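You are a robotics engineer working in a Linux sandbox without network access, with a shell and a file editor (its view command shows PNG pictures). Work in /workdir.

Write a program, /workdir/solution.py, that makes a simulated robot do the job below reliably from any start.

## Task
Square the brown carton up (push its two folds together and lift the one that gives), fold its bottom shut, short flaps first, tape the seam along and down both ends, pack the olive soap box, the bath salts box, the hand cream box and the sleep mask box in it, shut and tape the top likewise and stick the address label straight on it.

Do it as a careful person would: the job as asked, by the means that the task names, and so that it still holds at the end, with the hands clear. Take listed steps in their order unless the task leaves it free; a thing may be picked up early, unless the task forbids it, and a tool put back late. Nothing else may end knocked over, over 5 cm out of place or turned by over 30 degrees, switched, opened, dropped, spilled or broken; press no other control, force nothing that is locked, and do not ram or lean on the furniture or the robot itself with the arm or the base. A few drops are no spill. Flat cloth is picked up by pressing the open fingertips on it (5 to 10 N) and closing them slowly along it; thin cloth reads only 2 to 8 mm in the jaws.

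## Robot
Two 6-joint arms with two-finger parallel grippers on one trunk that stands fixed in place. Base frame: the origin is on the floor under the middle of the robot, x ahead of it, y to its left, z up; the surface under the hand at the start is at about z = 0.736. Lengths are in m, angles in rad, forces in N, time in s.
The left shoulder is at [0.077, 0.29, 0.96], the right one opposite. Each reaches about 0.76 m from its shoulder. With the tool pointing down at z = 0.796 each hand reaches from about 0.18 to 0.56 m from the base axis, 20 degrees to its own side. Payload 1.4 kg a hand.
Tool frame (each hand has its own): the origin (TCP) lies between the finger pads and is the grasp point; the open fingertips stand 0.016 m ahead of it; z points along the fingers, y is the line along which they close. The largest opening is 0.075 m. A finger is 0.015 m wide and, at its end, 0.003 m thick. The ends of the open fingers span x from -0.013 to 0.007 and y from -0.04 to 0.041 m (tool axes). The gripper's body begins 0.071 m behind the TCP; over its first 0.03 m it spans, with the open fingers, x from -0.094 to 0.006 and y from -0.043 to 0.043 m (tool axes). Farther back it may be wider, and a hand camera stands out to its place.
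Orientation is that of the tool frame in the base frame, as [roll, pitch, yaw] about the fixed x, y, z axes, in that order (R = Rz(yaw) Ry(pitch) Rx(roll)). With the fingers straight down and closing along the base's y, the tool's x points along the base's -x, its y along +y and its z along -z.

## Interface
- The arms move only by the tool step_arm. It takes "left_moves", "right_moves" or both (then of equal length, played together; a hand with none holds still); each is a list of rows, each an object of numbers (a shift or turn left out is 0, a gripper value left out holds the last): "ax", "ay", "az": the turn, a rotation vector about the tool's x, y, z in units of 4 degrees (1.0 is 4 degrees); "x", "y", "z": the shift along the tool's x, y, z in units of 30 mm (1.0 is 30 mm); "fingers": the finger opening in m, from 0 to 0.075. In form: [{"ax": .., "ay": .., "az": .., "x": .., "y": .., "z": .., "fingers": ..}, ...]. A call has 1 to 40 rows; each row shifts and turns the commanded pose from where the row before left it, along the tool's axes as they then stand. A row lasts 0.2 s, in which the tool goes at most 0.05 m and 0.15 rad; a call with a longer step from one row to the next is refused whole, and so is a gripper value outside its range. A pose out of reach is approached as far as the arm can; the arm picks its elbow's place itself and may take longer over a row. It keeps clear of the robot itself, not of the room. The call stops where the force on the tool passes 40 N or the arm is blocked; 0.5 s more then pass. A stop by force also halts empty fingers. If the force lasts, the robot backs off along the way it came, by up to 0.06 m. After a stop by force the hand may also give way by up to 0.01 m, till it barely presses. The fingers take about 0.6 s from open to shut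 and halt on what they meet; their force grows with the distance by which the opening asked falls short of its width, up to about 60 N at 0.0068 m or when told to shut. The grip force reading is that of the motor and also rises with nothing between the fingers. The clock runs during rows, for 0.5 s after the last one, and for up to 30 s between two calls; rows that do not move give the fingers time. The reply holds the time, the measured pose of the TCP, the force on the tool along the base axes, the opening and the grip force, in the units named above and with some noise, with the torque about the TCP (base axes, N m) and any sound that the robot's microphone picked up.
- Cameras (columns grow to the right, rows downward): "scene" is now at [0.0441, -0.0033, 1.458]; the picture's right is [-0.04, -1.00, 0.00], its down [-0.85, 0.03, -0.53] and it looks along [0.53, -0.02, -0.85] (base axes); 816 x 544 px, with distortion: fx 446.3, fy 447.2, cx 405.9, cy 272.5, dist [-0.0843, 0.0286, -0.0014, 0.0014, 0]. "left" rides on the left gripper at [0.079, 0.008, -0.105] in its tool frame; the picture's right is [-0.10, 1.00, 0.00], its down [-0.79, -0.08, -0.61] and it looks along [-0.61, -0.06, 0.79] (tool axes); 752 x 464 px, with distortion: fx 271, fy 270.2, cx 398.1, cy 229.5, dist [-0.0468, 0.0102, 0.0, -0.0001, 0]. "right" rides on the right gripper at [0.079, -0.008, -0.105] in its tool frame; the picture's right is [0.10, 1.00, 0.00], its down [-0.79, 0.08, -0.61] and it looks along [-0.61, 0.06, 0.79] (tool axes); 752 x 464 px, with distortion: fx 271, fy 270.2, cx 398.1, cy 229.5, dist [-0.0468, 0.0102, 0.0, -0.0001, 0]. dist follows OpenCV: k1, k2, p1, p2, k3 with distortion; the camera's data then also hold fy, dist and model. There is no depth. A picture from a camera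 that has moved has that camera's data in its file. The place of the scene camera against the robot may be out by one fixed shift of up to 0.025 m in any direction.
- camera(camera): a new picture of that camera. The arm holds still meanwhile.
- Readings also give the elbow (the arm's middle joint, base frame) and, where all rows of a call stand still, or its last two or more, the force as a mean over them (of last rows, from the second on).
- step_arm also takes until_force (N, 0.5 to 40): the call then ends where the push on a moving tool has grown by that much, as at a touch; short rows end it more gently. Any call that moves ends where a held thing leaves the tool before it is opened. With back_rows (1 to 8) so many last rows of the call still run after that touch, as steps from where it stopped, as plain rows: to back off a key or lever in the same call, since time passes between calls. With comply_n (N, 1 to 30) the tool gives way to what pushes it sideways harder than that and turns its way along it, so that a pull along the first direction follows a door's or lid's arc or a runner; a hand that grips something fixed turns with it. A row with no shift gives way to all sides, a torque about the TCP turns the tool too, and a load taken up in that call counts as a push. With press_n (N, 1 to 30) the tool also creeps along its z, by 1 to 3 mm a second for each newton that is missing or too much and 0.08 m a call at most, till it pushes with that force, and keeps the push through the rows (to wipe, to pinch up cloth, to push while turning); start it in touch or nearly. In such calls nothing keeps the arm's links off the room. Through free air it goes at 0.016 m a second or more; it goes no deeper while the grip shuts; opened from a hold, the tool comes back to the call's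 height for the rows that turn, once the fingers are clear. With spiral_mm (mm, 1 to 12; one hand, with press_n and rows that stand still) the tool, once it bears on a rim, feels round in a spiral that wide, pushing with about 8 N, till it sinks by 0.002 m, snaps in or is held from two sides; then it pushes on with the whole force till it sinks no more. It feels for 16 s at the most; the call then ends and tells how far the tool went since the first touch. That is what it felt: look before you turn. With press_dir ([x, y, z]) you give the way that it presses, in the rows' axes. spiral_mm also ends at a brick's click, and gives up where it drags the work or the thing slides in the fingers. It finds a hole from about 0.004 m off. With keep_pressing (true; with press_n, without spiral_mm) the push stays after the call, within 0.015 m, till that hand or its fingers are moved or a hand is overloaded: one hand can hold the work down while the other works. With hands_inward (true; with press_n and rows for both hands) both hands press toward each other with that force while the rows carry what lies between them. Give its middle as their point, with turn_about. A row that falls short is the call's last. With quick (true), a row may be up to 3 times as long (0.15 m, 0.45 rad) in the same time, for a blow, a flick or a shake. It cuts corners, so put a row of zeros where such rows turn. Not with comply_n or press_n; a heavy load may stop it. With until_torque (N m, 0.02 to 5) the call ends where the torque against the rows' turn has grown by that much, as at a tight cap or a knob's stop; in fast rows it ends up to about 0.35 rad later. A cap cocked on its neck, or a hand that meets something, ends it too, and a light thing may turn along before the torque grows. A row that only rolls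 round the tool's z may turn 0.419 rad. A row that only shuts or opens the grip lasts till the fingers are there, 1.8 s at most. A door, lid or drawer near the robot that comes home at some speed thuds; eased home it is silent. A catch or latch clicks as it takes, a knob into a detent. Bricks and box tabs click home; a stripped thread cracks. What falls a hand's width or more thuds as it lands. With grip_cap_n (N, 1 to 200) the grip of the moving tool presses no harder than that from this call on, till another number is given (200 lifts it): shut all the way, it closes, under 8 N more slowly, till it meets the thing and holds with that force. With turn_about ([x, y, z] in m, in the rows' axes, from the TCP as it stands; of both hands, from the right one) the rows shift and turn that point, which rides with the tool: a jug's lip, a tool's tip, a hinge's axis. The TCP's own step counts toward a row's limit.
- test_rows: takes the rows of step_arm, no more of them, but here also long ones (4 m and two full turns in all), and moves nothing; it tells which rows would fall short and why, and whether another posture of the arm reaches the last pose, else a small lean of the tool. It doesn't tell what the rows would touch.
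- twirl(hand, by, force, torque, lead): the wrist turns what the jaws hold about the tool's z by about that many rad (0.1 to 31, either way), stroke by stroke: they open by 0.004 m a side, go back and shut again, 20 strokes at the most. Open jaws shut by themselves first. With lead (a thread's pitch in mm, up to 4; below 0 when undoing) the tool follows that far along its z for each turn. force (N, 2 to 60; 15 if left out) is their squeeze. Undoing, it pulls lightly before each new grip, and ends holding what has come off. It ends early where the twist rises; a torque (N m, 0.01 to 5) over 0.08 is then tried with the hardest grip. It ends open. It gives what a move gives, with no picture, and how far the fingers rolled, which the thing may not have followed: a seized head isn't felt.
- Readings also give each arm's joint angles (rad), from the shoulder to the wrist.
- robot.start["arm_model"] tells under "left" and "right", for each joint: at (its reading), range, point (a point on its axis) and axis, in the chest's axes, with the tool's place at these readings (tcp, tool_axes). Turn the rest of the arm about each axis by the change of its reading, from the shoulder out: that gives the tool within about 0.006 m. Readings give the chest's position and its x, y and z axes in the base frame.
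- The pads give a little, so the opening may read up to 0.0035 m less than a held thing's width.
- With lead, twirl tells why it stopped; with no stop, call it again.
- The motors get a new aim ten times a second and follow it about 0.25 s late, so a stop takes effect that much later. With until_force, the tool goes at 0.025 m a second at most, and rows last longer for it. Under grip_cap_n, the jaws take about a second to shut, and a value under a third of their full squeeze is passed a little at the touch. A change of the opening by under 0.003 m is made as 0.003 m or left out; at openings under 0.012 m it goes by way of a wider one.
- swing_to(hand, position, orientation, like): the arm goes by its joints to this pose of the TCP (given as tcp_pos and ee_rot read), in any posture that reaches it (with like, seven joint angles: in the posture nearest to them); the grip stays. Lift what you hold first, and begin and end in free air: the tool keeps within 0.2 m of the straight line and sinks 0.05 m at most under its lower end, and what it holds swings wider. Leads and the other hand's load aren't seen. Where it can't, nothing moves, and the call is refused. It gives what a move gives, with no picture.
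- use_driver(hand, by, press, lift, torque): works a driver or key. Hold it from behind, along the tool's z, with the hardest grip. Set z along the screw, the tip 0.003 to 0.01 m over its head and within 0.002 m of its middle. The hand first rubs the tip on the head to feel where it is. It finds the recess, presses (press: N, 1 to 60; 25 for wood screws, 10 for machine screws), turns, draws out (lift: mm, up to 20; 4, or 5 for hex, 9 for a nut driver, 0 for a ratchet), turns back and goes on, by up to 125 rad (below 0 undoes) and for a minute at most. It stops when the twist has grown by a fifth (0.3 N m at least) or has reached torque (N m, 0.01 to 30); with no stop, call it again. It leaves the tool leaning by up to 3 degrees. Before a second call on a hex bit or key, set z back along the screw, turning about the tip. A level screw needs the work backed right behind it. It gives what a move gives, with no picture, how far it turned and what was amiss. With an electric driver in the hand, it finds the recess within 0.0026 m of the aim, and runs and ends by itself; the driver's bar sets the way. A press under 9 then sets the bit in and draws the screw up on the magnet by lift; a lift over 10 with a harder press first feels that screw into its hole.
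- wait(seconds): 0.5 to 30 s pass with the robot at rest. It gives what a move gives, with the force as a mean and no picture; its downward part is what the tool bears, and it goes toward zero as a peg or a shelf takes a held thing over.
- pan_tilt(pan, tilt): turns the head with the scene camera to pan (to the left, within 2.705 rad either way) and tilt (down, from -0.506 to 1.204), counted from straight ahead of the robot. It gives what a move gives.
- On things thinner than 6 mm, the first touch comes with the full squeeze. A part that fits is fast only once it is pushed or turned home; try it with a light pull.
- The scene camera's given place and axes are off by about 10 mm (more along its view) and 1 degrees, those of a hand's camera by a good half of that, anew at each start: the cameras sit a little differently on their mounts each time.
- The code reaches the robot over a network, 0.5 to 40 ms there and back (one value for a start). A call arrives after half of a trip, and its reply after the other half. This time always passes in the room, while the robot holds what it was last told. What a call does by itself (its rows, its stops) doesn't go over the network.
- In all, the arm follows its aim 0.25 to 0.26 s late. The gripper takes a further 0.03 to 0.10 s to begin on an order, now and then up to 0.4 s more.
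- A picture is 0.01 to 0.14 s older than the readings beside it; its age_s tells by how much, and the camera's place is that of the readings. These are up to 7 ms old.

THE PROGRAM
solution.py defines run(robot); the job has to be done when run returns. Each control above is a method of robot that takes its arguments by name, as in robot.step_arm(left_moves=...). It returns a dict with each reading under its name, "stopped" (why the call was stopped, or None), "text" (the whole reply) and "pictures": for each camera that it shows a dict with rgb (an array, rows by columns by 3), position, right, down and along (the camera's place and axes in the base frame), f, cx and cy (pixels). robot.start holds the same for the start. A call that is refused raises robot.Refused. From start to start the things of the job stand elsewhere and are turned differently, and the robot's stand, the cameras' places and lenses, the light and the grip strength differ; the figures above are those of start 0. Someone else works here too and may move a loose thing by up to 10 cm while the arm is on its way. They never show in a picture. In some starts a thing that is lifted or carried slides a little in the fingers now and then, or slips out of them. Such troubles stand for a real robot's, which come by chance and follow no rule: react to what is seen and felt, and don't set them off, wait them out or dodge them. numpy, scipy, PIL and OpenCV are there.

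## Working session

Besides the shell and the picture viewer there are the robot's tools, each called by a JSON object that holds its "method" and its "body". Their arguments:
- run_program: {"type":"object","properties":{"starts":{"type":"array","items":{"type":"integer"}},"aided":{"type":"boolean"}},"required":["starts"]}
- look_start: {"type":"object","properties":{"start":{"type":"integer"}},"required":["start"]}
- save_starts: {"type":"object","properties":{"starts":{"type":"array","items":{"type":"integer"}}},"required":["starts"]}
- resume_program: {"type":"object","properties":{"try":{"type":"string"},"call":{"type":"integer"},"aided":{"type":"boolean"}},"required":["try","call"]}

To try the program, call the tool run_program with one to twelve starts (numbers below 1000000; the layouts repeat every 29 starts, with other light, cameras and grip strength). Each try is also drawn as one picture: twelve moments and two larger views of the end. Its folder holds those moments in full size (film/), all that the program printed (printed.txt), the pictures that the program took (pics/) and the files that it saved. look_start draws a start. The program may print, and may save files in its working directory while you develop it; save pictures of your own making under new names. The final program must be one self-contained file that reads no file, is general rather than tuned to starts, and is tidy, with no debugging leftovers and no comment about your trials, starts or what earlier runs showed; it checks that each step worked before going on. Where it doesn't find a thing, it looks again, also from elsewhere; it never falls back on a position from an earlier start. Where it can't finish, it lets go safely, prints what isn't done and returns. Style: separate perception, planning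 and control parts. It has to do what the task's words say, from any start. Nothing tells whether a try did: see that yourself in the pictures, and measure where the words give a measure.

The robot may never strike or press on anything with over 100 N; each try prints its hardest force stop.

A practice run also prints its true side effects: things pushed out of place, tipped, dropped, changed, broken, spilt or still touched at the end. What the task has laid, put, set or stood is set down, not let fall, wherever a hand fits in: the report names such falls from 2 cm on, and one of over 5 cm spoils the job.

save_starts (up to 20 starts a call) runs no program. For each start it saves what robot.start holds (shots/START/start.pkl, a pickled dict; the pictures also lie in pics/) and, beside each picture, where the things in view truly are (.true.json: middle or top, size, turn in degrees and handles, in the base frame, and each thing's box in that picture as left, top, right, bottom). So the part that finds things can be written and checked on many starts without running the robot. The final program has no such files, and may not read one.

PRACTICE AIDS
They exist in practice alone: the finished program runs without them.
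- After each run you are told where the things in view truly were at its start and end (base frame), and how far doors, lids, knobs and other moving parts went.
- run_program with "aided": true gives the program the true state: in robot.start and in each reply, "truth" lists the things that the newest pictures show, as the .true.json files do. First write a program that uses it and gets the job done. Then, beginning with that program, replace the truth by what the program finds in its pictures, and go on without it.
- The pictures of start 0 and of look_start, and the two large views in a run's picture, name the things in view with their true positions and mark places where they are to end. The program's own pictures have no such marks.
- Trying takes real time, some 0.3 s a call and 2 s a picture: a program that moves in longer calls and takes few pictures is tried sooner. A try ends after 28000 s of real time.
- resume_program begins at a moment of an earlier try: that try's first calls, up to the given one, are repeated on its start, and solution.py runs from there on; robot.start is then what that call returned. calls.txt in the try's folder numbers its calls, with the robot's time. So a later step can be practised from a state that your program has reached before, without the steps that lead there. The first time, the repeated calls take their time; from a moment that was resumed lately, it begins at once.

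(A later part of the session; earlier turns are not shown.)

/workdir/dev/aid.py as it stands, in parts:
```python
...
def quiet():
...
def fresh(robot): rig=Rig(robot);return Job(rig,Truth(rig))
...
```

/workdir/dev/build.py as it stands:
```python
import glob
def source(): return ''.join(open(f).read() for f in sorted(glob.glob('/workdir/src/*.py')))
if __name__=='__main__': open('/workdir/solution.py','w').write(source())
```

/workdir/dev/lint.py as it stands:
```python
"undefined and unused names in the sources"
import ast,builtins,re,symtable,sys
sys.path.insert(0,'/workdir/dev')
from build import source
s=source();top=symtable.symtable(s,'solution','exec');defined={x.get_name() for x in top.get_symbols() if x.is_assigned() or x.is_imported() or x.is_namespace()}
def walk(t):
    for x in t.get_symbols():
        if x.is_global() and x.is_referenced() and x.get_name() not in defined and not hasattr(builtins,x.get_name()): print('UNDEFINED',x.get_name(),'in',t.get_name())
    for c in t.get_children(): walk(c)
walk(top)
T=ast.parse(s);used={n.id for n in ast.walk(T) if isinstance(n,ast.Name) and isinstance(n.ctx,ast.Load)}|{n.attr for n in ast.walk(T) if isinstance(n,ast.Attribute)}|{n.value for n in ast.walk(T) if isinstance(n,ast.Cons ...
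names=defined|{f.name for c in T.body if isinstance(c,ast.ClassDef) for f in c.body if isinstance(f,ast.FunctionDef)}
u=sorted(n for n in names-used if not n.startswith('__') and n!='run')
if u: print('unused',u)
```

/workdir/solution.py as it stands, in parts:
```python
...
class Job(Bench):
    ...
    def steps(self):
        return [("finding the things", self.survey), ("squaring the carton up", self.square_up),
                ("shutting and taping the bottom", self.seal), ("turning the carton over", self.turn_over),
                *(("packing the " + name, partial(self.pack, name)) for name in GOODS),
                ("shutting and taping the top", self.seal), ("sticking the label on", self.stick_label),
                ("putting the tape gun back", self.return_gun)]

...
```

```bash
cd /workdir; cp solution.py keep/solution_131.py; diff -r src keep/src_131 && echo srcsame; cat dev/mk.sh; cat dev/aid.py | head -120; cat dev/tr.sh; ls runs/128_* -d | head -3; ls runs/119_start1017 | head -5; sync
```

```text
Only in src: 00_base.py
Only in src: 05_things.py
Only in src: 10_control.py
Only in src: 20_pictures.py
Only in src: 30_calib.py
Only in src: 35_outlines.py
Only in src: 40_carton.py
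Only in src: 45_senses.py
Only in src: 50_plan.py
Only in src: 55_rehearse.py
Only in src: 60_moves.py
Only in src: 70_perform.py
Only in src: 80_job.py
#!/bin/bash
{ echo "import sys; sys.path.insert(0,'/workdir/dev')"; echo "from aid import *"; cat; cat <<'X'
def run(robot):
    try: exp(Spy(robot))
    except Unfinished as e: print("UNFINISHED",e)
    finally: robot.pan_tilt(pan=2.6,tilt=-0.5)
X
} > /workdir/solution.py
python3 /workdir/dev/lint.py
"runs Job steps with logging; truth senses where asked"
import warnings;warnings.simplefilter("ignore")
from feas import *
class Truth(Senses):
    "logs the senses against the truth; saves the pictures for offline work"
    USE=set();G=None
    def true_carton(s,e):
        for g in (e,e.inverted()):
            c=true_carton(s.now,g);c=c.at(compose(s.G,c.pose));c=c if g is e else c.inverted()
            if c.pose[1][:,2]@e.pose[1][:,2]>-.3: break
        return c
    def true(s,n,e,*a):
        if n in('carton','hanging'): return s.true_carton(e)
        if n=='gun': p=compose(s.G,tpose(s.now['red tape gun']));return vec(*p[0][:2],e[0][2]),p[1]
        if n=='label': p=compose(s.G,tpose(s.now['address label']));y0=heading(e[1][:,0]);return p[0],rot_z(y0+wrap(heading(p[1][:,1])-y0,np.pi))
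        if n=='box':
            t=s.now[a[0]];p=compose(s.G,tpose(t));y=heading(p[1][:,int(t['size'][1]>t['size'][0])]);y0=heading(e[1][:,0]);return p[0],rot_z(y0+wrap(y-y0,np.pi))
        if n=='gun_grip':
            g=s.now['red tape gun'];P=compose(s.rig.pose('right'),invert(e));c=local(P,place(s.G,g['centre']));d=c-local(P,place(s.G,g['handles'][0]))
            return compose(invert((c,rot_y(-np.arctan2(d[2],d[0])))),e)
def diff(a,e):
    if isinstance(a,Carton): return '%s th%.0f up%s lo%s'%(diff(a.pose,e.pose),deg(a.angle),*np.round(deg(a.flaps)).astype(int))
    return 'd%s r%s'%(np.round(local(e,a[0])*1000).astype(int),np.round(deg(turn_of(e[1].T@a[1]))).astype(int))
def sq(t): return ' '.join(t.split()).replace('[ ','[')
def logged(s,n,e,a,real,tag=''):
    r=s.rig.robot;n0=r.n;s.now={};got=full=None;look=Rig.look;AG.clear()
    def lk(rig,name='scene'): v=look(rig,name);s.now.update(v.truth);return v
    Rig.look=lk
    try: full=real();got=full[0] if tag and n=='box' else full
    except Unfinished as x:
        if n not in s.USE or tag: raise
        print('   sense',n,'failed:',x)
    finally:
        Rig.look=look
        try: t=s.true(n,got or e,*a) if s.now and s.G else None
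        except (KeyError,AttributeError) as x: t=None
        pickle.dump(dict(sense=n,find=bool(tag),expected=e,details=a,true=t,got=got,views=(n0+1,r.n),usual=s.usual),open('sense_%04d.pkl'%r.n,'wb'))
        big=got is None or (t is not None and worst_err(got,t)>.008)
        line=sq('#%d %s%s %s'%(r.n,tag,n,diff(got or t or e,e))+(' FAILED' if got is None else ' ERR '+err(got,t) if t is not None else '')+(' ag%.2f'%AG[-1] if AG else ''))
        with open('trace.txt','a') as f: print(line,file=f)
        if big or LOUD: print(line)
    return t if n in s.USE and t is not None and not tag else full
LOUD=[];AG=[]
_ag=sol.agreement
def ag(*a): AG.append(_ag(*a));return AG[-1]
sol.agreement=ag
_ts=sol.tape_shares
def ts(*a): r=_ts(*a);print('tape shares',[None if x is None else round(float(x),2) for x in r]);return r
sol.tape_shares=ts
def worst_err(g,t): return .6*norm(rim_points(stacked(g.panels()))-rim_points(stacked(t.panels())),axis=1)[:160].max() if isinstance(g,Carton) else np.dot(apart(g,t),(1,.05))
def wrapsense(n): setattr(Truth,n,lambda s,e,*a:logged(s,n,e,a,lambda:getattr(Senses,n)(s,e,*a)))
def err(g,t): return diff(Carton(g.pose,g.angle-t.angle,g.flaps-t.flaps),t) if isinstance(g,Carton) else diff(g,t)
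for n in('carton','hanging','gun','gun_grip','box','label','held_label'): wrapsense(n)
_find=Bench.find
def find(J,name,finder,*places):
    J.rest();n,e={'carton':('carton',J.carton),'tape gun':('gun',J.gun),'label':('label',J.label)}.get(name) or (('box',J.goods[name][0]) if name in GOODS else ('label',finder.keywords['guess']))
    return logged(J.senses,n,e,(name,),lambda:_find(J,name,finder,*places),'find ')
Bench.find=find
_perf=Job.perform
def perform(s,p):
    if not s.rig.load['left'].source or 1: save(s,'c%d'%s.rig.robot.n,True)
    print('> #%d'%s.rig.robot.n,p.manoeuvre.func.__name__,brief(result(p)),worst(p) if p.ease()<.001 else '');return _perf(s,p)
Job.perform=perform
_call=Rig.call
def call(s,name,**kw):
    "trace of each move to trace.txt"
    r=_call(s,name,**kw)
    if name=='step_arm':
        import traceback
        w=next(('%s:%d'%(fr.name,fr.lineno) for fr in traceback.extract_stack()[::-1] if ('60_moves' in fr.filename or '80_job' in fr.filename) and fr.name!='roll'),'')
        T=s.robot.now;t=''
        try: c=true_carton(T);t='C%s y%.0f z%s th%.0f %s'%(np.round(c.pose[0]*1000).astype(int),deg(heading(c.pose[1][:,0])),np.round(c.pose[1][:,2],2),deg(c.angle),np.round(deg(c.flaps)).astype(int).ravel())
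        except Exception: c=None
        with open('trace.txt','a') as f: print(sq('#%d %s %s %s'%(s.robot.n,w,' '.join('%s lag%s P%s w%.1f'%(h[0],np.round(s.lag(h)*1000).astype(int),np.round(s.push(h)).astype(int),s.width(h)*1000) for h in HANDS if h+'_moves' in kw),t)),file=f)
        with open('trace.pkl','ab') as f: pickle.dump(dict(n=s.robot.n,where=w,T=T,aim=dict(s.aim),pose={h:s.pose(h) for h in HANDS},w={h:s.width(h) for h in HANDS},load=dict(s.load),text=r['text'],t=r.get('t')),f)
    return r
Rig.call=call
def save(J,i,quiet=False):
    r=J.rig.robot;J.rig.robot=None;J.rig.reading={k:v for k,v in J.rig.reading.items() if k!='pictures'}
    pickle.dump((J,r.n,r.T),open('job_%s.pkl'%i,'wb'));J.rig.robot=r
def load(robot,run,i):
    J,robot.n,T=pickle.load(open(rundir(run)+'/job_%s.pkl'%i,'rb'));J.rig.robot=robot;robot.T={**T,**robot.T};J.senses.__dict__.setdefault('gun_home',J.__dict__.get('gun_home'));return J
def quiet():
    "everything goes to log.txt; only troubles are printed"
    import builtins;P=builtins.print
    def pr(*a,**k):
        if 'file' in k: return P(*a,**k)
        t=' '.join(map(str,a))
        with open('log.txt','a') as f: P(t,file=f)
        if t.startswith(('Trouble','UNFIN','The label')): P(t[:130])
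    builtins.print=pr
def steps(J,first=0,last=99,attempts=2):
    sol.ATTEMPTS=attempts
    for i,(n,f) in list(enumerate(J.steps()))[first:last+1]:
        if not J.carry_out(n,f):
            for c in CAMERAS: J.rig.look(c)
            save(J,'end');break
        if i==0 and J.rig.robot.T:
            from data import gauge
            J.senses.G=gauge(flat_of(J.carton),J.rig.robot.T)
        save(J,i+1)
    return J
def fresh(robot): rig=Rig(robot);return Job(rig,Truth(rig))
def quick(robot):
    "a Job as after the survey, from the stored world of this start (0..28)"
    from data import gauge,raw
    s=int(os.getcwd().split('start')[-1]);r0,f,B,g,l,tb,bases=world(s);rig=Rig(robot);rig.arm,rig.mount=r0.arm,r0.mount
    for h in HANDS: rig.anchor(h)
    rig.turn_head(-0.2,1.0)
    J=Job(rig,Truth(rig));J.table,J.carton,J.goods,J.gun,J.label=tb,lying(f,rad(2)),B,g,l;J.senses.table=tb;J.senses.G=gauge(f,raw(s)[3]);J.senses.usual=bases if isinstance(bases,dict) else {}
    J.rest();return J
#!/bin/bash
# tr.sh run from to
awk -F'[# ]' -v a=$2 -v b=$3 '$2>=a&&$2<=b' $(ls -d /workdir/runs/$1* | head -1)/trace.txt | sed 's/ z\[-\?[01]\..*th/ th/; s/\[0 0 0 0 0 0 0 0\]//; s/ lag//g' | cut -c1-170
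runs/128_start1035
runs/128_start1036
runs/128_start1037
```

```bash
cd /workdir; cmp solution.py keep/solution_131.py && echo kept; cp src/*.py keep/src_131/; bash dev/mk.sh <<'E'
def exp(robot): quiet();steps(fresh(robot),last=3,attempts=3)
E
python3 -c "import solution; print('imports ok')"; sync
```

```text
kept
imports ok
```

{"method": "run_program", "body": {"starts": [332,361,390,419,448,477], "aided": true}}

```text
start 332: the program ran to its end; ended at 642 s after 337 calls; force stops 0; side effects: none; picture: runs/132_start332/film.png
truly, at the start (base frame, m): brown carton middle [0.348, -0.061, 0.733], turned -70.0 degrees; olive soap box middle [0.383, 0.144, 0.748], turned -74.0 degrees; brown carton inside top [0.306, -0.076, 0.815], turned -70.0 degrees; bath salts box middle [0.277, 0.344, 0.753], turned 62.0 degrees; hand cream box middle [0.469, 0.34, 0.748], turned -50.0 degrees; sleep mask box middle [0.365, 0.244, 0.745], turned -2.0 degrees; address label middle [0.563, 0.17, 0.807], turned -78.0 degrees; brown carton left bottom flap middle [0.255, -0.063, 0.74], turned to 0.0 degrees (shut 90.0, open 0.0); brown carton left wall middle [0.337, -0.033, 0.74], turned to 2.0 degrees (shut 90.0, open 0.0); brown carton front bottom flap middle [0.262, -0.093, 0.733], turned to 0.0 degrees (shut 90.0, open 0.0); brown carton left top flap middle [0.419, -0.002, 0.74], turned to 0.0 degrees (shut 90.0, open 0.0); brown carton front top flap middle [0.434, -0.029, 0.733], turned to 0.0 degrees (shut 90.0, open 0.0); twine spool middle [0.366, 0.418, 0.776], turned -85.0 degrees; brown carton back bottom flap middle [0.318, -0.242, 0.743], turned to 0.0 degrees (shut 90.0, open 0.0); brown carton back wall middle [0.403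, -0.211, 0.743], turned to 178.0 degrees (shut 90.0, open 0.0); brown carton back top flap middle [0.489, -0.179, 0.743], turned to 0.0 degrees (shut 90.0, open 0.0)
truly, at the end (base frame, m): brown carton middle [0.455, -0.203, 0.784], turned -94.0 degrees; olive soap box middle [0.383, 0.144, 0.748], turned -74.0 degrees; bath salts box middle [0.277, 0.344, 0.753], turned 62.0 degrees; hand cream box middle [0.469, 0.34, 0.748], turned -50.0 degrees; sleep mask box middle [0.365, 0.244, 0.745], turned -2.0 degrees; address label middle [0.563, 0.17, 0.807], turned -78.0 degrees; brown carton right top flap middle [0.366, -0.309, 0.871], turned to 0.5 degrees (shut 90.0, open 0.0); red tape gun middle [0.403, -0.55, 0.76], turned 26.0 degrees; brown carton right wall middle [0.366, -0.309, 0.784], turned to 89.9 degrees (shut 90.0, open 0.0); note pad middle [0.456, -0.649, 0.737], turned -93.0 degrees; brown carton back top flap middle [0.292, -0.192, 0.875], turned to 0.4 degrees (shut 90.0, open 0.0); brown carton front top flap middle [0.454, -0.203, 0.875], turned to 0.9 degrees (shut 90.0, open 0.0); brown carton right bottom flap middle [0.369, -0.269, 0.737], turned to 89.9 degrees (shut 90.0, open 0.0); brown carton back wall middle [0.292, -0.192, 0.784], turned to 90.1 degrees (shut 90.0, open 0.0)
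truly, parts that move: brown carton left bottom flap turns from 90 (shut) to 0 (open) degrees: 0 at the start, -43.9 to 131.1 on the way, 89.9 at the end; brown carton left wall turns from 90 (shut) to 0 (open) degrees: 2 at the start, 2 to 133 on the way, 89.9 at the end; brown carton front bottom flap turns from 90 (shut) to 0 (open) degrees: 0 at the start, -3.6 to 90.3 on the way, 90.2 at the end; brown carton left top flap turns from 90 (shut) to 0 (open) degrees: 0 at the start, -0.4 to 0 on the way, -0.4 at the end; brown carton front top flap turns from 90 (shut) to 0 (open) degrees: 0 at the start, -0.7 to 1.6 on the way, 0.9 at the end; brown carton back bottom flap turns from 90 (shut) to 0 (open) degrees: 0 at the start, -8 to 90.3 on the way, 90.2 at the end; brown carton back wall turns from 90 (shut) to 0 (open) degrees: 178 at the start, 47 to 178 on the way, 90.1 at the end; brown carton back top flap turns from 90 (shut) to 0 (open) degrees: 0 at the start, -0.8 to 1 on the way, 0.4 at the end

start 361: the program ran to its end; ended at 619 s after 336 calls; force stops 0; side effects: none; picture: runs/132_start361/film.png
truly, at the start (base frame, m): brown carton middle [0.348, -0.061, 0.733], turned -70.0 degrees; olive soap box middle [0.383, 0.144, 0.748], turned -74.0 degrees; brown carton inside top [0.306, -0.076, 0.815], turned -70.0 degrees; bath salts box middle [0.277, 0.344, 0.753], turned 62.0 degrees; hand cream box middle [0.469, 0.341, 0.748], turned -50.0 degrees; sleep mask box middle [0.365, 0.244, 0.745], turned -2.0 degrees; address label middle [0.563, 0.17, 0.807], turned -78.0 degrees; brown carton left bottom flap middle [0.255, -0.063, 0.74], turned to 0.0 degrees (shut 90.0, open 0.0); brown carton left wall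 middle [0.337, -0.033, 0.74], turned to 2.0 degrees (shut 90.0, open 0.0); twine spool middle [0.366, 0.418, 0.776], turned -85.0 degrees; brown carton front bottom flap middle [0.262, -0.092, 0.733], turned to 0.0 degrees (shut 90.0, open 0.0); brown carton left top flap middle [0.419, -0.002, 0.74], turned to 0.0 degrees (shut 90.0, open 0.0); brown carton front top flap middle [0.434, -0.029, 0.733], turned to 0.0 degrees (shut 90.0, open 0.0); label feeder middle [0.589, 0.176, 0.769], turned -78.0 degrees; brown carton back bottom flap middle [0.318, -0.242, 0.743], turned to 0.0 degrees (shut 90.0, open 0.0); brown carton back wall middle [0.403, -0.211, 0.743], turned to 178.0 degrees (shut 90.0, open 0.0)
truly, at the end (base frame, m): brown carton middle [0.485, -0.206, 0.784], turned -96.0 degrees; olive soap box middle [0.383, 0.144, 0.748], turned -74.0 degrees; bath salts box middle [0.277, 0.344, 0.753], turned 62.0 degrees; hand cream box middle [0.469, 0.341, 0.748], turned -50.0 degrees; sleep mask box middle [0.365, 0.244, 0.745], turned -2.0 degrees; address label middle [0.563, 0.17, 0.807], turned -78.0 degrees; brown carton right top flap middle [0.391, -0.308, 0.871], turned to 0.5 degrees (shut 90.0, open 0.0); red tape gun middle [0.395, -0.534, 0.76], turned 26.0 degrees; brown carton right wall middle [0.391, -0.309, 0.784], turned to 89.6 degrees (shut 90.0, open 0.0); note pad middle [0.456, -0.648, 0.737], turned -93.0 degrees; brown carton back top flap middle [0.322, -0.189, 0.875], turned to 0.4 degrees (shut 90.0, open 0.0); brown carton front top flap middle [0.484, -0.206, 0.875], turned to 1.3 degrees (shut 90.0, open 0.0); brown carton back wall middle [0.322, -0.189, 0.784], turned to 90.4 degrees (shut 90.0, open 0.0)
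truly, parts that move: brown carton left bottom flap turns from 90 (shut) to 0 (open) degrees: 0 at the start, -41.5 to 129.9 on the way, 89.9 at the end; brown carton left wall turns from 90 (shut) to 0 (open) degrees: 2 at the start, 2 to 134.3 on the way, 89.6 at the end; brown carton front bottom flap turns from 90 (shut) to 0 (open) degrees: 0 at the start, -4 to 90.3 on the way, 90.2 at the end; brown carton left top flap turns from 90 (shut) to 0 (open) degrees: 0 at the start, -0.4 to 0 on the way, -0.4 at the end; brown carton front top flap turns from 90 (shut) to 0 (open) degrees: 0 at the start, -0.4 to 1.6 on the way, 1.3 at the end; brown carton back bottom flap turns from 90 (shut) to 0 (open) degrees: 0 at the start, -7.3 to 90.3 on the way, 90.2 at the end; brown carton back wall turns from 90 (shut) to 0 (open) degrees: 178 at the start, 45.7 to 178 on the way, 90.4 at the end; brown carton back top flap turns from 90 (shut) to 0 (open) degrees: 0 at the start, -0.9 to 1.4 on the way, 0.4 at the end

start 390: the program ran to its end; ended at 615 s after 328 calls; force stops 0; side effects: none; picture: runs/132_start390/film.png
truly, at the start (base frame, m): brown carton middle [0.348, -0.061, 0.733], turned -70.0 degrees; olive soap box middle [0.383, 0.144, 0.748], turned -74.0 degrees; brown carton inside top [0.306, -0.076, 0.815], turned -70.0 degrees; bath salts box middle [0.277, 0.344, 0.753], turned 62.0 degrees; hand cream box middle [0.469, 0.34, 0.748], turned -50.0 degrees; sleep mask box middle [0.365, 0.244, 0.745], turned -2.0 degrees; address label middle [0.563, 0.17, 0.807], turned -78.0 degrees; brown carton left bottom flap middle [0.255, -0.063, 0.74], turned to 0.0 degrees (shut 90.0, open 0.0); brown carton front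 bottom flap middle [0.262, -0.093, 0.733], turned to 0.0 degrees (shut 90.0, open 0.0); brown carton left wall middle [0.337, -0.033, 0.74], turned to 2.0 degrees (shut 90.0, open 0.0); brown carton left top flap middle [0.419, -0.002, 0.74], turned to 0.0 degrees (shut 90.0, open 0.0); brown carton front top flap middle [0.434, -0.029, 0.733], turned to 0.0 degrees (shut 90.0, open 0.0); twine spool middle [0.366, 0.418, 0.776], turned -85.0 degrees; brown carton back bottom flap middle [0.318, -0.242, 0.743], turned to 0.0 degrees (shut 90.0, open 0.0); brown carton back wall middle [0.403, -0.211, 0.743], turned to 178.0 degrees (shut 90.0, open 0.0); brown carton back top flap middle [0.489, -0.179, 0.743], turned to 0.0 degrees (shut 90.0, open 0.0)
truly, at the end (base frame, m): brown carton middle [0.47, -0.212, 0.784], turned -95.0 degrees; olive soap box middle [0.383, 0.144, 0.748], turned -74.0 degrees; bath salts box middle [0.277, 0.344, 0.753], turned 62.0 degrees; hand cream box middle [0.469, 0.34, 0.748], turned -50.0 degrees; sleep mask box middle [0.365, 0.244, 0.745], turned -2.0 degrees; address label middle [0.563, 0.17, 0.807], turned -78.0 degrees; brown carton right top flap middle [0.378, -0.317, 0.871], turned to 0.6 degrees (shut 90.0, open 0.0); red tape gun middle [0.401, -0.543, 0.76], turned 29.0 degrees; brown carton right wall middle [0.378, -0.318, 0.784], turned to 88.8 degrees (shut 90.0, open 0.0); brown carton back top flap middle [0.307, -0.2, 0.875], turned to 0.4 degrees (shut 90.0, open 0.0); note pad middle [0.456, -0.649, 0.737], turned -93.0 degrees; brown carton front top flap middle [0.469, -0.212, 0.875], turned to 1.0 degrees (shut 90.0, open 0.0); brown carton back wall middle [0.307, -0.2, 0.784], turned to 91.2 degrees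 (shut 90.0, open 0.0)
truly, parts that move: brown carton left bottom flap turns from 90 (shut) to 0 (open) degrees: 0 at the start, -41.2 to 135.6 on the way, 90 at the end; brown carton front bottom flap turns from 90 (shut) to 0 (open) degrees: 0 at the start, -3.3 to 90.3 on the way, 90.2 at the end; brown carton left wall turns from 90 (shut) to 0 (open) degrees: 2 at the start, 2 to 133.2 on the way, 88.8 at the end; brown carton left top flap turns from 90 (shut) to 0 (open) degrees: 0 at the start, -0.5 to 0 on the way, -0.4 at the end; brown carton front top flap turns from 90 (shut) to 0 (open) degrees: 0 at the start, -0.1 to 1.6 on the way, 1 at the end; brown carton back bottom flap turns from 90 (shut) to 0 (open) degrees: 0 at the start, -6.8 to 90.3 on the way, 90.2 at the end; brown carton back wall turns from 90 (shut) to 0 (open) degrees: 178 at the start, 46.8 to 178 on the way, 91.2 at the end; brown carton back top flap turns from 90 (shut) to 0 (open) degrees: 0 at the start, 0 to 0.7 on the way, 0.4 at the end

start 419: the program ran to its end; ended at 637 s after 335 calls; force stops 0; side effects: none; picture: runs/132_start419/film.png
truly, at the start (base frame, m): brown carton middle [0.348, -0.061, 0.733], turned -70.0 degrees; olive soap box middle [0.383, 0.144, 0.748], turned -74.0 degrees; brown carton inside top [0.306, -0.076, 0.815], turned -70.0 degrees; bath salts box middle [0.277, 0.344, 0.753], turned 62.0 degrees; hand cream box middle [0.469, 0.34, 0.748], turned -50.0 degrees; sleep mask box middle [0.365, 0.244, 0.745], turned -2.0 degrees; address label middle [0.563, 0.17, 0.807], turned -78.0 degrees; brown carton left bottom flap middle [0.255, -0.063, 0.74], turned to 0.0 degrees (shut 90.0, open 0.0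); brown carton front bottom flap middle [0.262, -0.093, 0.733], turned to 0.0 degrees (shut 90.0, open 0.0); brown carton left wall middle [0.337, -0.033, 0.74], turned to 2.0 degrees (shut 90.0, open 0.0); twine spool middle [0.366, 0.418, 0.776], turned -85.0 degrees; brown carton left top flap middle [0.419, -0.002, 0.74], turned to 0.0 degrees (shut 90.0, open 0.0); brown carton front top flap middle [0.434, -0.029, 0.733], turned to 0.0 degrees (shut 90.0, open 0.0); brown carton back bottom flap middle [0.318, -0.242, 0.743], turned to 0.0 degrees (shut 90.0, open 0.0); brown carton back wall middle [0.403, -0.211, 0.743], turned to 178.0 degrees (shut 90.0, open 0.0); brown carton back top flap middle [0.489, -0.179, 0.743], turned to 0.0 degrees (shut 90.0, open 0.0)
truly, at the end (base frame, m): brown carton middle [0.436, -0.077, 0.784], turned -109.0 degrees; olive soap box middle [0.383, 0.144, 0.748], turned -74.0 degrees; bath salts box middle [0.277, 0.344, 0.753], turned 62.0 degrees; address label middle [0.563, 0.17, 0.807], turned -78.0 degrees; red tape gun middle [0.398, -0.544, 0.76], turned 27.0 degrees; note pad middle [0.456, -0.649, 0.737], turned -93.0 degrees; brown carton left top flap middle [0.395, 0.055, 0.871], turned to -0.4 degrees (shut 90.0, open 0.0); brown carton right top flap middle [0.321, -0.156, 0.871], turned to 0.6 degrees (shut 90.0, open 0.0); brown carton back top flap middle [0.281, -0.025, 0.875], turned to 0.5 degrees (shut 90.0, open 0.0); brown carton right wall middle [0.321, -0.156, 0.784], turned to 89.0 degrees (shut 90.0, open 0.0)
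truly, parts that move: brown carton left bottom flap turns from 90 (shut) to 0 (open) degrees: 0 at the start, -42 to 131.8 on the way, 89.9 at the end; brown carton front bottom flap turns from 90 (shut) to 0 (open) degrees: 0 at the start, -2.9 to 90.3 on the way, 90.2 at the end; brown carton left wall turns from 90 (shut) to 0 (open) degrees: 2 at the start, 2 to 133.4 on the way, 89 at the end; brown carton left top flap turns from 90 (shut) to 0 (open) degrees: 0 at the start, -0.5 to 0 on the way, -0.4 at the end; brown carton front top flap turns from 90 (shut) to 0 (open) degrees: 0 at the start, 0 to 1.7 on the way, 1.1 at the end; brown carton back bottom flap turns from 90 (shut) to 0 (open) degrees: 0 at the start, -4.1 to 90.3 on the way, 90.2 at the end; brown carton back wall turns from 90 (shut) to 0 (open) degrees: 178 at the start, 46.6 to 178 on the way, 91 at the end; brown carton back top flap turns from 90 (shut) to 0 (open) degrees: 0 at the start, 0 to 2.4 on the way, 0.5 at the end

start 448: the program ran to its end; ended at 637 s after 333 calls; force stops 0; side effects: none; picture: runs/132_start448/film.png
truly, at the start (base frame, m): brown carton middle [0.348, -0.061, 0.733], turned -70.0 degrees; olive soap box middle [0.383, 0.144, 0.748], turned -74.0 degrees; brown carton inside top [0.306, -0.076, 0.815], turned -70.0 degrees; bath salts box middle [0.277, 0.344, 0.753], turned 62.0 degrees; hand cream box middle [0.469, 0.34, 0.748], turned -50.0 degrees; sleep mask box middle [0.365, 0.244, 0.745], turned -2.0 degrees; address label middle [0.563, 0.17, 0.807], turned -78.0 degrees; brown carton left bottom flap middle [0.255, -0.063, 0.74], turned to 0.0 degrees (shut 90.0, open 0.0); brown carton left wall middle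 [0.337, -0.033, 0.74], turned to 2.0 degrees (shut 90.0, open 0.0); brown carton front bottom flap middle [0.262, -0.093, 0.733], turned to 0.0 degrees (shut 90.0, open 0.0); brown carton left top flap middle [0.419, -0.002, 0.74], turned to 0.0 degrees (shut 90.0, open 0.0); brown carton front top flap middle [0.434, -0.029, 0.733], turned to 0.0 degrees (shut 90.0, open 0.0); twine spool middle [0.366, 0.418, 0.776], turned -85.0 degrees; brown carton back bottom flap middle [0.318, -0.242, 0.743], turned to 0.0 degrees (shut 90.0, open 0.0); brown carton back wall middle [0.403, -0.211, 0.743], turned to 178.0 degrees (shut 90.0, open 0.0); brown carton back top flap middle [0.489, -0.179, 0.743], turned to 0.0 degrees (shut 90.0, open 0.0)
truly, at the end (base frame, m): brown carton middle [0.488, -0.171, 0.784], turned -96.0 degrees; olive soap box middle [0.383, 0.144, 0.748], turned -74.0 degrees; bath salts box middle [0.277, 0.344, 0.753], turned 62.0 degrees; hand cream box middle [0.469, 0.34, 0.748], turned -50.0 degrees; sleep mask box middle [0.365, 0.244, 0.745], turned -2.0 degrees; address label middle [0.563, 0.17, 0.807], turned -78.0 degrees; red tape gun middle [0.398, -0.542, 0.76], turned 27.0 degrees; brown carton right top flap middle [0.394, -0.274, 0.871], turned to 0.4 degrees (shut 90.0, open 0.0); brown carton right wall middle [0.394, -0.275, 0.784], turned to 88.6 degrees (shut 90.0, open 0.0); note pad middle [0.456, -0.649, 0.737], turned -93.0 degrees; brown carton back top flap middle [0.325, -0.156, 0.875], turned to 0.4 degrees (shut 90.0, open 0.0); brown carton front top flap middle [0.487, -0.171, 0.875], turned to 0.9 degrees (shut 90.0, open 0.0); brown carton right bottom flap middle [0.398, -0.234, 0.737], turned to 89.9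 degrees (shut 90.0, open 0.0); brown carton left top flap middle [0.419, -0.052, 0.871], turned to -0.3 degrees (shut 90.0, open 0.0); brown carton back wall middle [0.325, -0.156, 0.784], turned to 91.4 degrees (shut 90.0, open 0.0)
truly, parts that move: brown carton left bottom flap turns from 90 (shut) to 0 (open) degrees: 0 at the start, -41.6 to 130.1 on the way, 90 at the end; brown carton left wall turns from 90 (shut) to 0 (open) degrees: 2 at the start, 2 to 135 on the way, 88.6 at the end; brown carton front bottom flap turns from 90 (shut) to 0 (open) degrees: 0 at the start, -3.6 to 90.3 on the way, 90.2 at the end; brown carton left top flap turns from 90 (shut) to 0 (open) degrees: 0 at the start, -0.4 to 0 on the way, -0.3 at the end; brown carton front top flap turns from 90 (shut) to 0 (open) degrees: 0 at the start, 0 to 2.5 on the way, 0.9 at the end; brown carton back bottom flap turns from 90 (shut) to 0 (open) degrees: 0 at the start, -1.2 to 90.3 on the way, 90.2 at the end; brown carton back wall turns from 90 (shut) to 0 (open) degrees: 178 at the start, 45 to 178 on the way, 91.4 at the end; brown carton back top flap turns from 90 (shut) to 0 (open) degrees: 0 at the start, 0 to 1.2 on the way, 0.4 at the end

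start 477: the program ran to its end; ended at 622 s after 335 calls; force stops 0; side effects: none; picture: runs/132_start477/film.png
truly, at the start (base frame, m): brown carton middle [0.348, -0.061, 0.733], turned -70.0 degrees; olive soap box middle [0.383, 0.144, 0.748], turned -74.0 degrees; brown carton inside top [0.306, -0.076, 0.815], turned -70.0 degrees; bath salts box middle [0.277, 0.344, 0.753], turned 62.0 degrees; hand cream box middle [0.469, 0.34, 0.748], turned -50.0 degrees; sleep mask box middle [0.365, 0.244, 0.745], turned -2.0 degrees; address label middle [0.563, 0.17, 0.807], turned -78.0 degrees; twine spool middle [0.366, 0.418, 0.776], turned -85.0 degrees; brown carton left bottom flap middle [0.255, -0.063, 0.74], turned to 0.0 degrees (shut 90.0, open 0.0); brown carton left wall middle [0.337, -0.033, 0.74], turned to 2.0 degrees (shut 90.0, open 0.0); brown carton front bottom flap middle [0.262, -0.093, 0.733], turned to 0.0 degrees (shut 90.0, open 0.0); brown carton left top flap middle [0.419, -0.002, 0.74], turned to 0.0 degrees (shut 90.0, open 0.0); toilet roll middle [0.586, 0.428, 0.781], turned 95.0 degrees; brown carton front top flap middle [0.434, -0.029, 0.733], turned to 0.0 degrees (shut 90.0, open 0.0); label feeder middle [0.589, 0.176, 0.769], turned -78.0 degrees; brown carton back bottom flap middle [0.318, -0.242, 0.743], turned to 0.0 degrees (shut 90.0, open 0.0)
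truly, at the end (base frame, m): brown carton middle [0.474, -0.21, 0.784], turned -95.0 degrees; olive soap box middle [0.383, 0.144, 0.748], turned -74.0 degrees; bath salts box middle [0.277, 0.344, 0.753], turned 62.0 degrees; hand cream box middle [0.469, 0.34, 0.748], turned -50.0 degrees; sleep mask box middle [0.365, 0.244, 0.745], turned -2.0 degrees; address label middle [0.563, 0.17, 0.807], turned -78.0 degrees; brown carton right top flap middle [0.383, -0.317, 0.871], turned to 0.7 degrees (shut 90.0, open 0.0); red tape gun middle [0.402, -0.546, 0.76], turned 28.0 degrees; brown carton right wall middle [0.382, -0.317, 0.784], turned to 87.8 degrees (shut 90.0, open 0.0); brown carton back top flap middle [0.311, -0.202, 0.875], turned to 0.9 degrees (shut 90.0, open 0.0); note pad middle [0.456, -0.649, 0.737], turned -93.0 degrees; brown carton front top flap middle [0.473, -0.21, 0.875], turned to 0.6 degrees (shut 90.0, open 0.0); brown carton right bottom flap middle [0.385, -0.277, 0.737], turned to 89.9 degrees (shut 90.0, open 0.0); brown carton back wall middle [0.31, -0.202, 0.784], turned to 92.2 degrees (shut 90.0, open 0.0)
truly, parts that move: brown carton left bottom flap turns from 90 (shut) to 0 (open) degrees: 0 at the start, -44.3 to 131.8 on the way, 90 at the end; brown carton left wall turns from 90 (shut) to 0 (open) degrees: 2 at the start, 2 to 133.4 on the way, 87.8 at the end; brown carton front bottom flap turns from 90 (shut) to 0 (open) degrees: 0 at the start, -2.6 to 90.3 on the way, 90.2 at the end; brown carton left top flap turns from 90 (shut) to 0 (open) degrees: 0 at the start, -0.6 to 0 on the way, -0.5 at the end; brown carton front top flap turns from 90 (shut) to 0 (open) degrees: 0 at the start, -0.5 to 1.7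 on the way, 0.6 at the end; brown carton back bottom flap turns from 90 (shut) to 0 (open) degrees: 0 at the start, -7 to 90.3 on the way, 90.2 at the end; brown carton back wall turns from 90 (shut) to 0 (open) degrees: 178 at the start, 46.6 to 178 on the way, 92.2 at the end; brown carton back top flap turns from 90 (shut) to 0 (open) degrees: 0 at the start, 0 to 1.2 on the way, 0.9 at the end
```

```bash
cd /workdir; python3 dev/build.py; cmp solution.py keep/solution_131.py && echo restored; sync; ls -d runs/13[2-9]_*
```

```text
restored
runs/132_start332
runs/132_start361
runs/132_start390
runs/132_start419
runs/132_start448
runs/132_start477
```

```bash
cd /workdir; for s in 332 361 390 419 448 477; do echo "-- $s"; grep -A3 "step 3 at" runs/132_start$s/log.txt | cut -c1-150 | tail -3;  grep "find carton" runs/132_start$s/trace.txt | tail -2 | cut -c1-170; done; sed -n 1,116p src/80_job.py
```

```text
-- 332
> #296 lay_down (0.37 -0.08 -92) 1 roll_over:579 l.self, 3 roll_over:581 l.self
> #316 set_upright (0.38 -0.20 -96) 
== step 4 at call 336 t 634 cpu 93 MB 263 247 185
#316 find carton d[2 1 3] r[1 1 0] th89 up[90 90 89 90] lo[0 0 0 0] ERR d[1 1 1] r[0 0 0] th-1 up[0 0 0 0] lo[0 0 0 0] ag0.80
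#336 find carton d[-1 -2 -1] r[-1 0 3] th90 up[0 0 0 0] lo[90 90 90 90] ERR d[-1 1 -2] r[-1 0 0] th-0 up[0 0 -1 0] lo[0 0 0 0] ag0.53
-- 361
> #295 lay_down (0.40 -0.13 -95) 
> #315 set_upright (0.40 -0.20 -97) 
== step 4 at call 335 t 614 cpu 83 MB 266 252 190
#315 find carton d[-1 2 7] r[1 0 0] th90 up[91 91 90 90] lo[0 0 0 0] ERR d[1 2 2] r[0 0 -1] th0 up[1 1 0 0] lo[-1 0 0 0] ag0.85
#335 find carton d[0 3 -2] r[-1 0 0] th91 up[0 0 0 0] lo[90 91 91 90] ERR d[0 1 -2] r[-1 0 0] th0 up[0 0 -1 0] lo[0 1 0 0] ag0.68
-- 390
> #287 lay_down (0.40 -0.13 -95) 
> #307 set_upright (0.39 -0.21 -95) 
== step 4 at call 327 t 610 cpu 94 MB 263 248 186
#307 find carton d[-1 1 4] r[0 -2 0] th89 up[91 90 88 90] lo[0 0 0 0] ERR d[0 1 1] r[0 0 0] th0 up[1 0 0 0] lo[-1 -1 0 0] ag0.81
#327 find carton d[-2 -1 -1] r[-1 0 0] th91 up[0 0 0 0] lo[90 90 90 90] ERR d[-1 0 -2] r[-1 0 0] th-0 up[0 -1 -1 0] lo[0 0 0 0] ag0.71
-- 419
> #295 lay_down (0.40 -0.14 -96) 0 roll_over:579 l.self, 3 roll_over:581 l.self
> #314 set_upright (0.36 -0.05 -109) 0 put_box:691 l.work, 0 put_box:693 l.work
== step 4 at call 334 t 632 cpu 94 MB 266 250 188
#314 find carton d[-1 1 8] r[1 0 0] th89 up[91 90 90 90] lo[0 0 0 0] ERR d[0 1 2] r[0 0 -1] th0 up[0 0 0 0] lo[-1 -1 0 0] ag0.83
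#334 find carton d[2 1 -2] r[-1 0 -1] th91 up[0 0 0 0] lo[90 90 91 90] ERR d[1 0 -2] r[-1 0 0] th-0 up[0 -1 0 0] lo[0 0 0 0] ag0.75
-- 448
> #292 lay_down (0.37 -0.07 -92) 
> #312 set_upright (0.41 -0.17 -96) 1 try_packing:723 fit, 2 put_box:691 r.work
== step 4 at call 332 t 632 cpu 108 MB 266 248 186
#312 find carton d[1 1 4] r[0 1 0] th88 up[91 90 89 89] lo[0 0 0 0] ERR d[1 1 1] r[0 0 0] th-0 up[0 0 0 0] lo[-1 0 0 0] ag0.77
#332 find carton d[-2 0 -2] r[-1 0 -1] th91 up[0 0 0 0] lo[90 90 90 90] ERR d[1 0 -2] r[-1 0 0] th-0 up[0 0 -1 0] lo[0 0 0 0] ag0.57
-- 477
> #295 lay_down (0.41 -0.13 -93) 0 roll_over:579 l.self, 4 roll_over:581 l.self
> #315 set_upright (0.39 -0.21 -95) 
== step 4 at call 334 t 617 cpu 87 MB 258 236 173
#315 find carton d[-1 1 4] r[0 0 0] th88 up[90 90 89 89] lo[0 0 0 0] ERR d[0 1 2] r[0 0 0] th0 up[0 0 0 0] lo[-1 -1 0 0] ag0.83
#334 find carton d[-2 4 -2] r[-1 0 -1] th93 up[0 0 0 0] lo[89 90 90 89] ERR d[-2 1 -2] r[-1 0 0] th0 up[-1 -1 -1 0] lo[-1 1 0 0] ag0.67


# ======================================================================================
# The job
# ======================================================================================

ASIDE = {"left": (vec(0.18, 0.52, 1.0), tool(55, 10)), "right": (vec(0.17, -0.55, 1.0), tool(-60, 10))}
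ROUGH_TABLE_HEIGHT = 0.736
ATTEMPTS = 8
SQUEEZES = ((0.0027, 0.002, (22, 27)), (0.0033, 0.001, (22, 28)), (0.002, 0.003, (22, 28, 33)))    # how deep each hand pushes, and how hard


class Bench:
    """What is known of the things on the table, and looking for them."""

    righted = False

    def __init__(self, rig, senses):
        self.rig, self.senses = rig, senses
        self.table = self.carton = self.gun = self.label = self.label_hold = None
        self.goods, self.packed = {}, {}

    def things(self, *but):
        if self.carton is None:
            return []
        named = {name: [box] for name, box in self.goods.items()}
        named["carton"] = [self.carton.bounds()]
        named["gun"] = within_frame(self.gun, GUN_BOXES)
        named["label"] = within_frame(self.label, [FEEDER]) + [(self.label, LABEL_HALF)]
        return [box for name, boxes in named.items() if name not in but for box in boxes]

    def space(self, *but):
        return Space(self.rig, self.table, self.things(*but))

    def rest(self):
        for hand in HANDS:
            go(self.rig, self.table, self.things("carton") + self.carton.panels(), hand, self.rig.arm[hand].joints(WATCH[hand]), 0.0)

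    def tour(self, hand, *stops):
        """Views by a hand's camera from some lists of joint angles."""
        views = []
        for pending in stops:
            while pending:
                goal = pending.pop(int(np.abs(pending - self.rig.joints(hand)).sum(1).argmin()))
                with suppress(Unfinished):
                    go(self.rig, self.table, self.things(), hand, goal, margins=[0.05])
                    views.append(self.rig.look(hand))
        go(self.rig, self.table, self.things(), hand, self.rig.arm[hand].joints(ASIDE[hand]), margins=(0.05, 0.03))
        return views

    def survey(self):
        """Look at the table with all cameras, calibrate the robot on the flat carton, and find the things."""
        rig, senses = self.rig, self.senses
        for hand in HANDS:
            rig.anchor(hand)
        rig.sweep(dict.fromkeys(HANDS, OPEN), **{hand: [rig.arm[hand].joints(ASIDE[hand])] for hand in HANDS})
        rig.turn_head(-0.2, 1.0)
        first = [Picture(rig.look(), plan_grid(0.01, ROUGH_TABLE_HEIGHT)[25:55, 50:130].reshape(-1, 3))]
        self.table = senses.table = Table(first[0], ROUGH_TABLE_HEIGHT)
        flat = found(find_flat_carton(first[0], self.table), "flat carton")
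        self.table.carve(first, [(flat, FLAT_HALF + 0.008)])
        goods = [point for name in GOODS for point in spot_goods(name, first, self.table)[:1]]
        beside = {"left": np.median(goods or [flat[0] + 0.35 * Y], 0), "right": (find_gun(first, self.table) or shifted(flat, -0.3 * Y))[0]}
        views = [first[0].view]
        for hand in HANDS:
            space = Space(rig, self.table, [])
            views += self.tour(hand, space.viewpoints(hand, flat[0], 8), space.viewpoints(hand, beside[hand], 3, (0.3, 0.4)))
        views.append(rig.look())
        flat = senses.calibrate(views, flat)
        self.table = senses.table = Table(senses.picture(views[-1]), flat[0][2])
        pictures = [senses.picture(view) for view in views]
        senses.usual = {camera: np.median([picture.base for picture in pictures if picture.view.name == camera], 0) for camera in CAMERAS}
        self.goods = {name: found(find_goods(name, pictures, self.table), name) for name in GOODS}
        self.gun = found(find_gun(pictures, self.table), "tape gun")
        self.label = found(find_label(pictures, self.table), "label")
        self.carton = lying(flat, rad(2))
        self.table.carve(pictures, self.things("carton") + within_frame(self.gun, [GUN_ROOM])
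                         + [(flat, FLAT_HALF), (self.label, LABEL_HALF + 0.03 * UP)])
        self.rest()

    def find(self, name, finder, places):
        """What finder(pictures) gives; if that is nothing, the hands' cameras look at some places from elsewhere."""
        self.rest()
        pictures = self.senses.pictures()
        thing = finder(pictures)
        for hand in HANDS:
            if thing is None:
                views = self.tour(hand, *(self.space().viewpoints(hand, point, 2, (0.28, 0.42), 0.05) for point in places))
                pictures += map(self.senses.picture, views + [self.rig.look()])
                thing = finder(pictures)
                self.rest()
        return found(thing, name)

    def find_carton(self, expected):
        self.carton, guesses = expected, [expected] + ways_to_rest(expected, self.table.height, self.righted)
        self.carton = self.find("carton", lambda pictures: find_carton(self.senses.sights(pictures), guesses, doubts_at_rest), [expected.pose[0]])

    def find_gun(self, expected):
        self.gun = expected
        self.gun = self.find("tape gun", partial(find_gun, table=self.table), [expected[0]])

    def find_box(self, name, expected):
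        """Find one of the goods that is not yet packed, on the table or in the carton; if it has moved, from close by."""
        self.goods[name] = known = expected, self.goods[name][1]
        places = [expected[0], self.carton.pose[0]]

        def finder(pictures):
            close = len(pictures) > len(CAMERAS)
            box = find_goods(name, pictures, self.table, known, tumbled=close)
            self.goods[name] = box or known
            places[0] = self.goods[name][0][0]
            return box if close or box and apart(box[0], expected)[0] < 0.012 else None

        self.goods[name] = box = self.find(name, finder, places)
        if self.carton.shut(LOWER) and (np.abs(local(self.carton.pose, box[0][0])) < (LONG / 2, SHORT / 2, 1.0)).all():
            self.packed[name] = within_frame(invert(self.carton.pose), [self.goods.pop(name)])[0]
```

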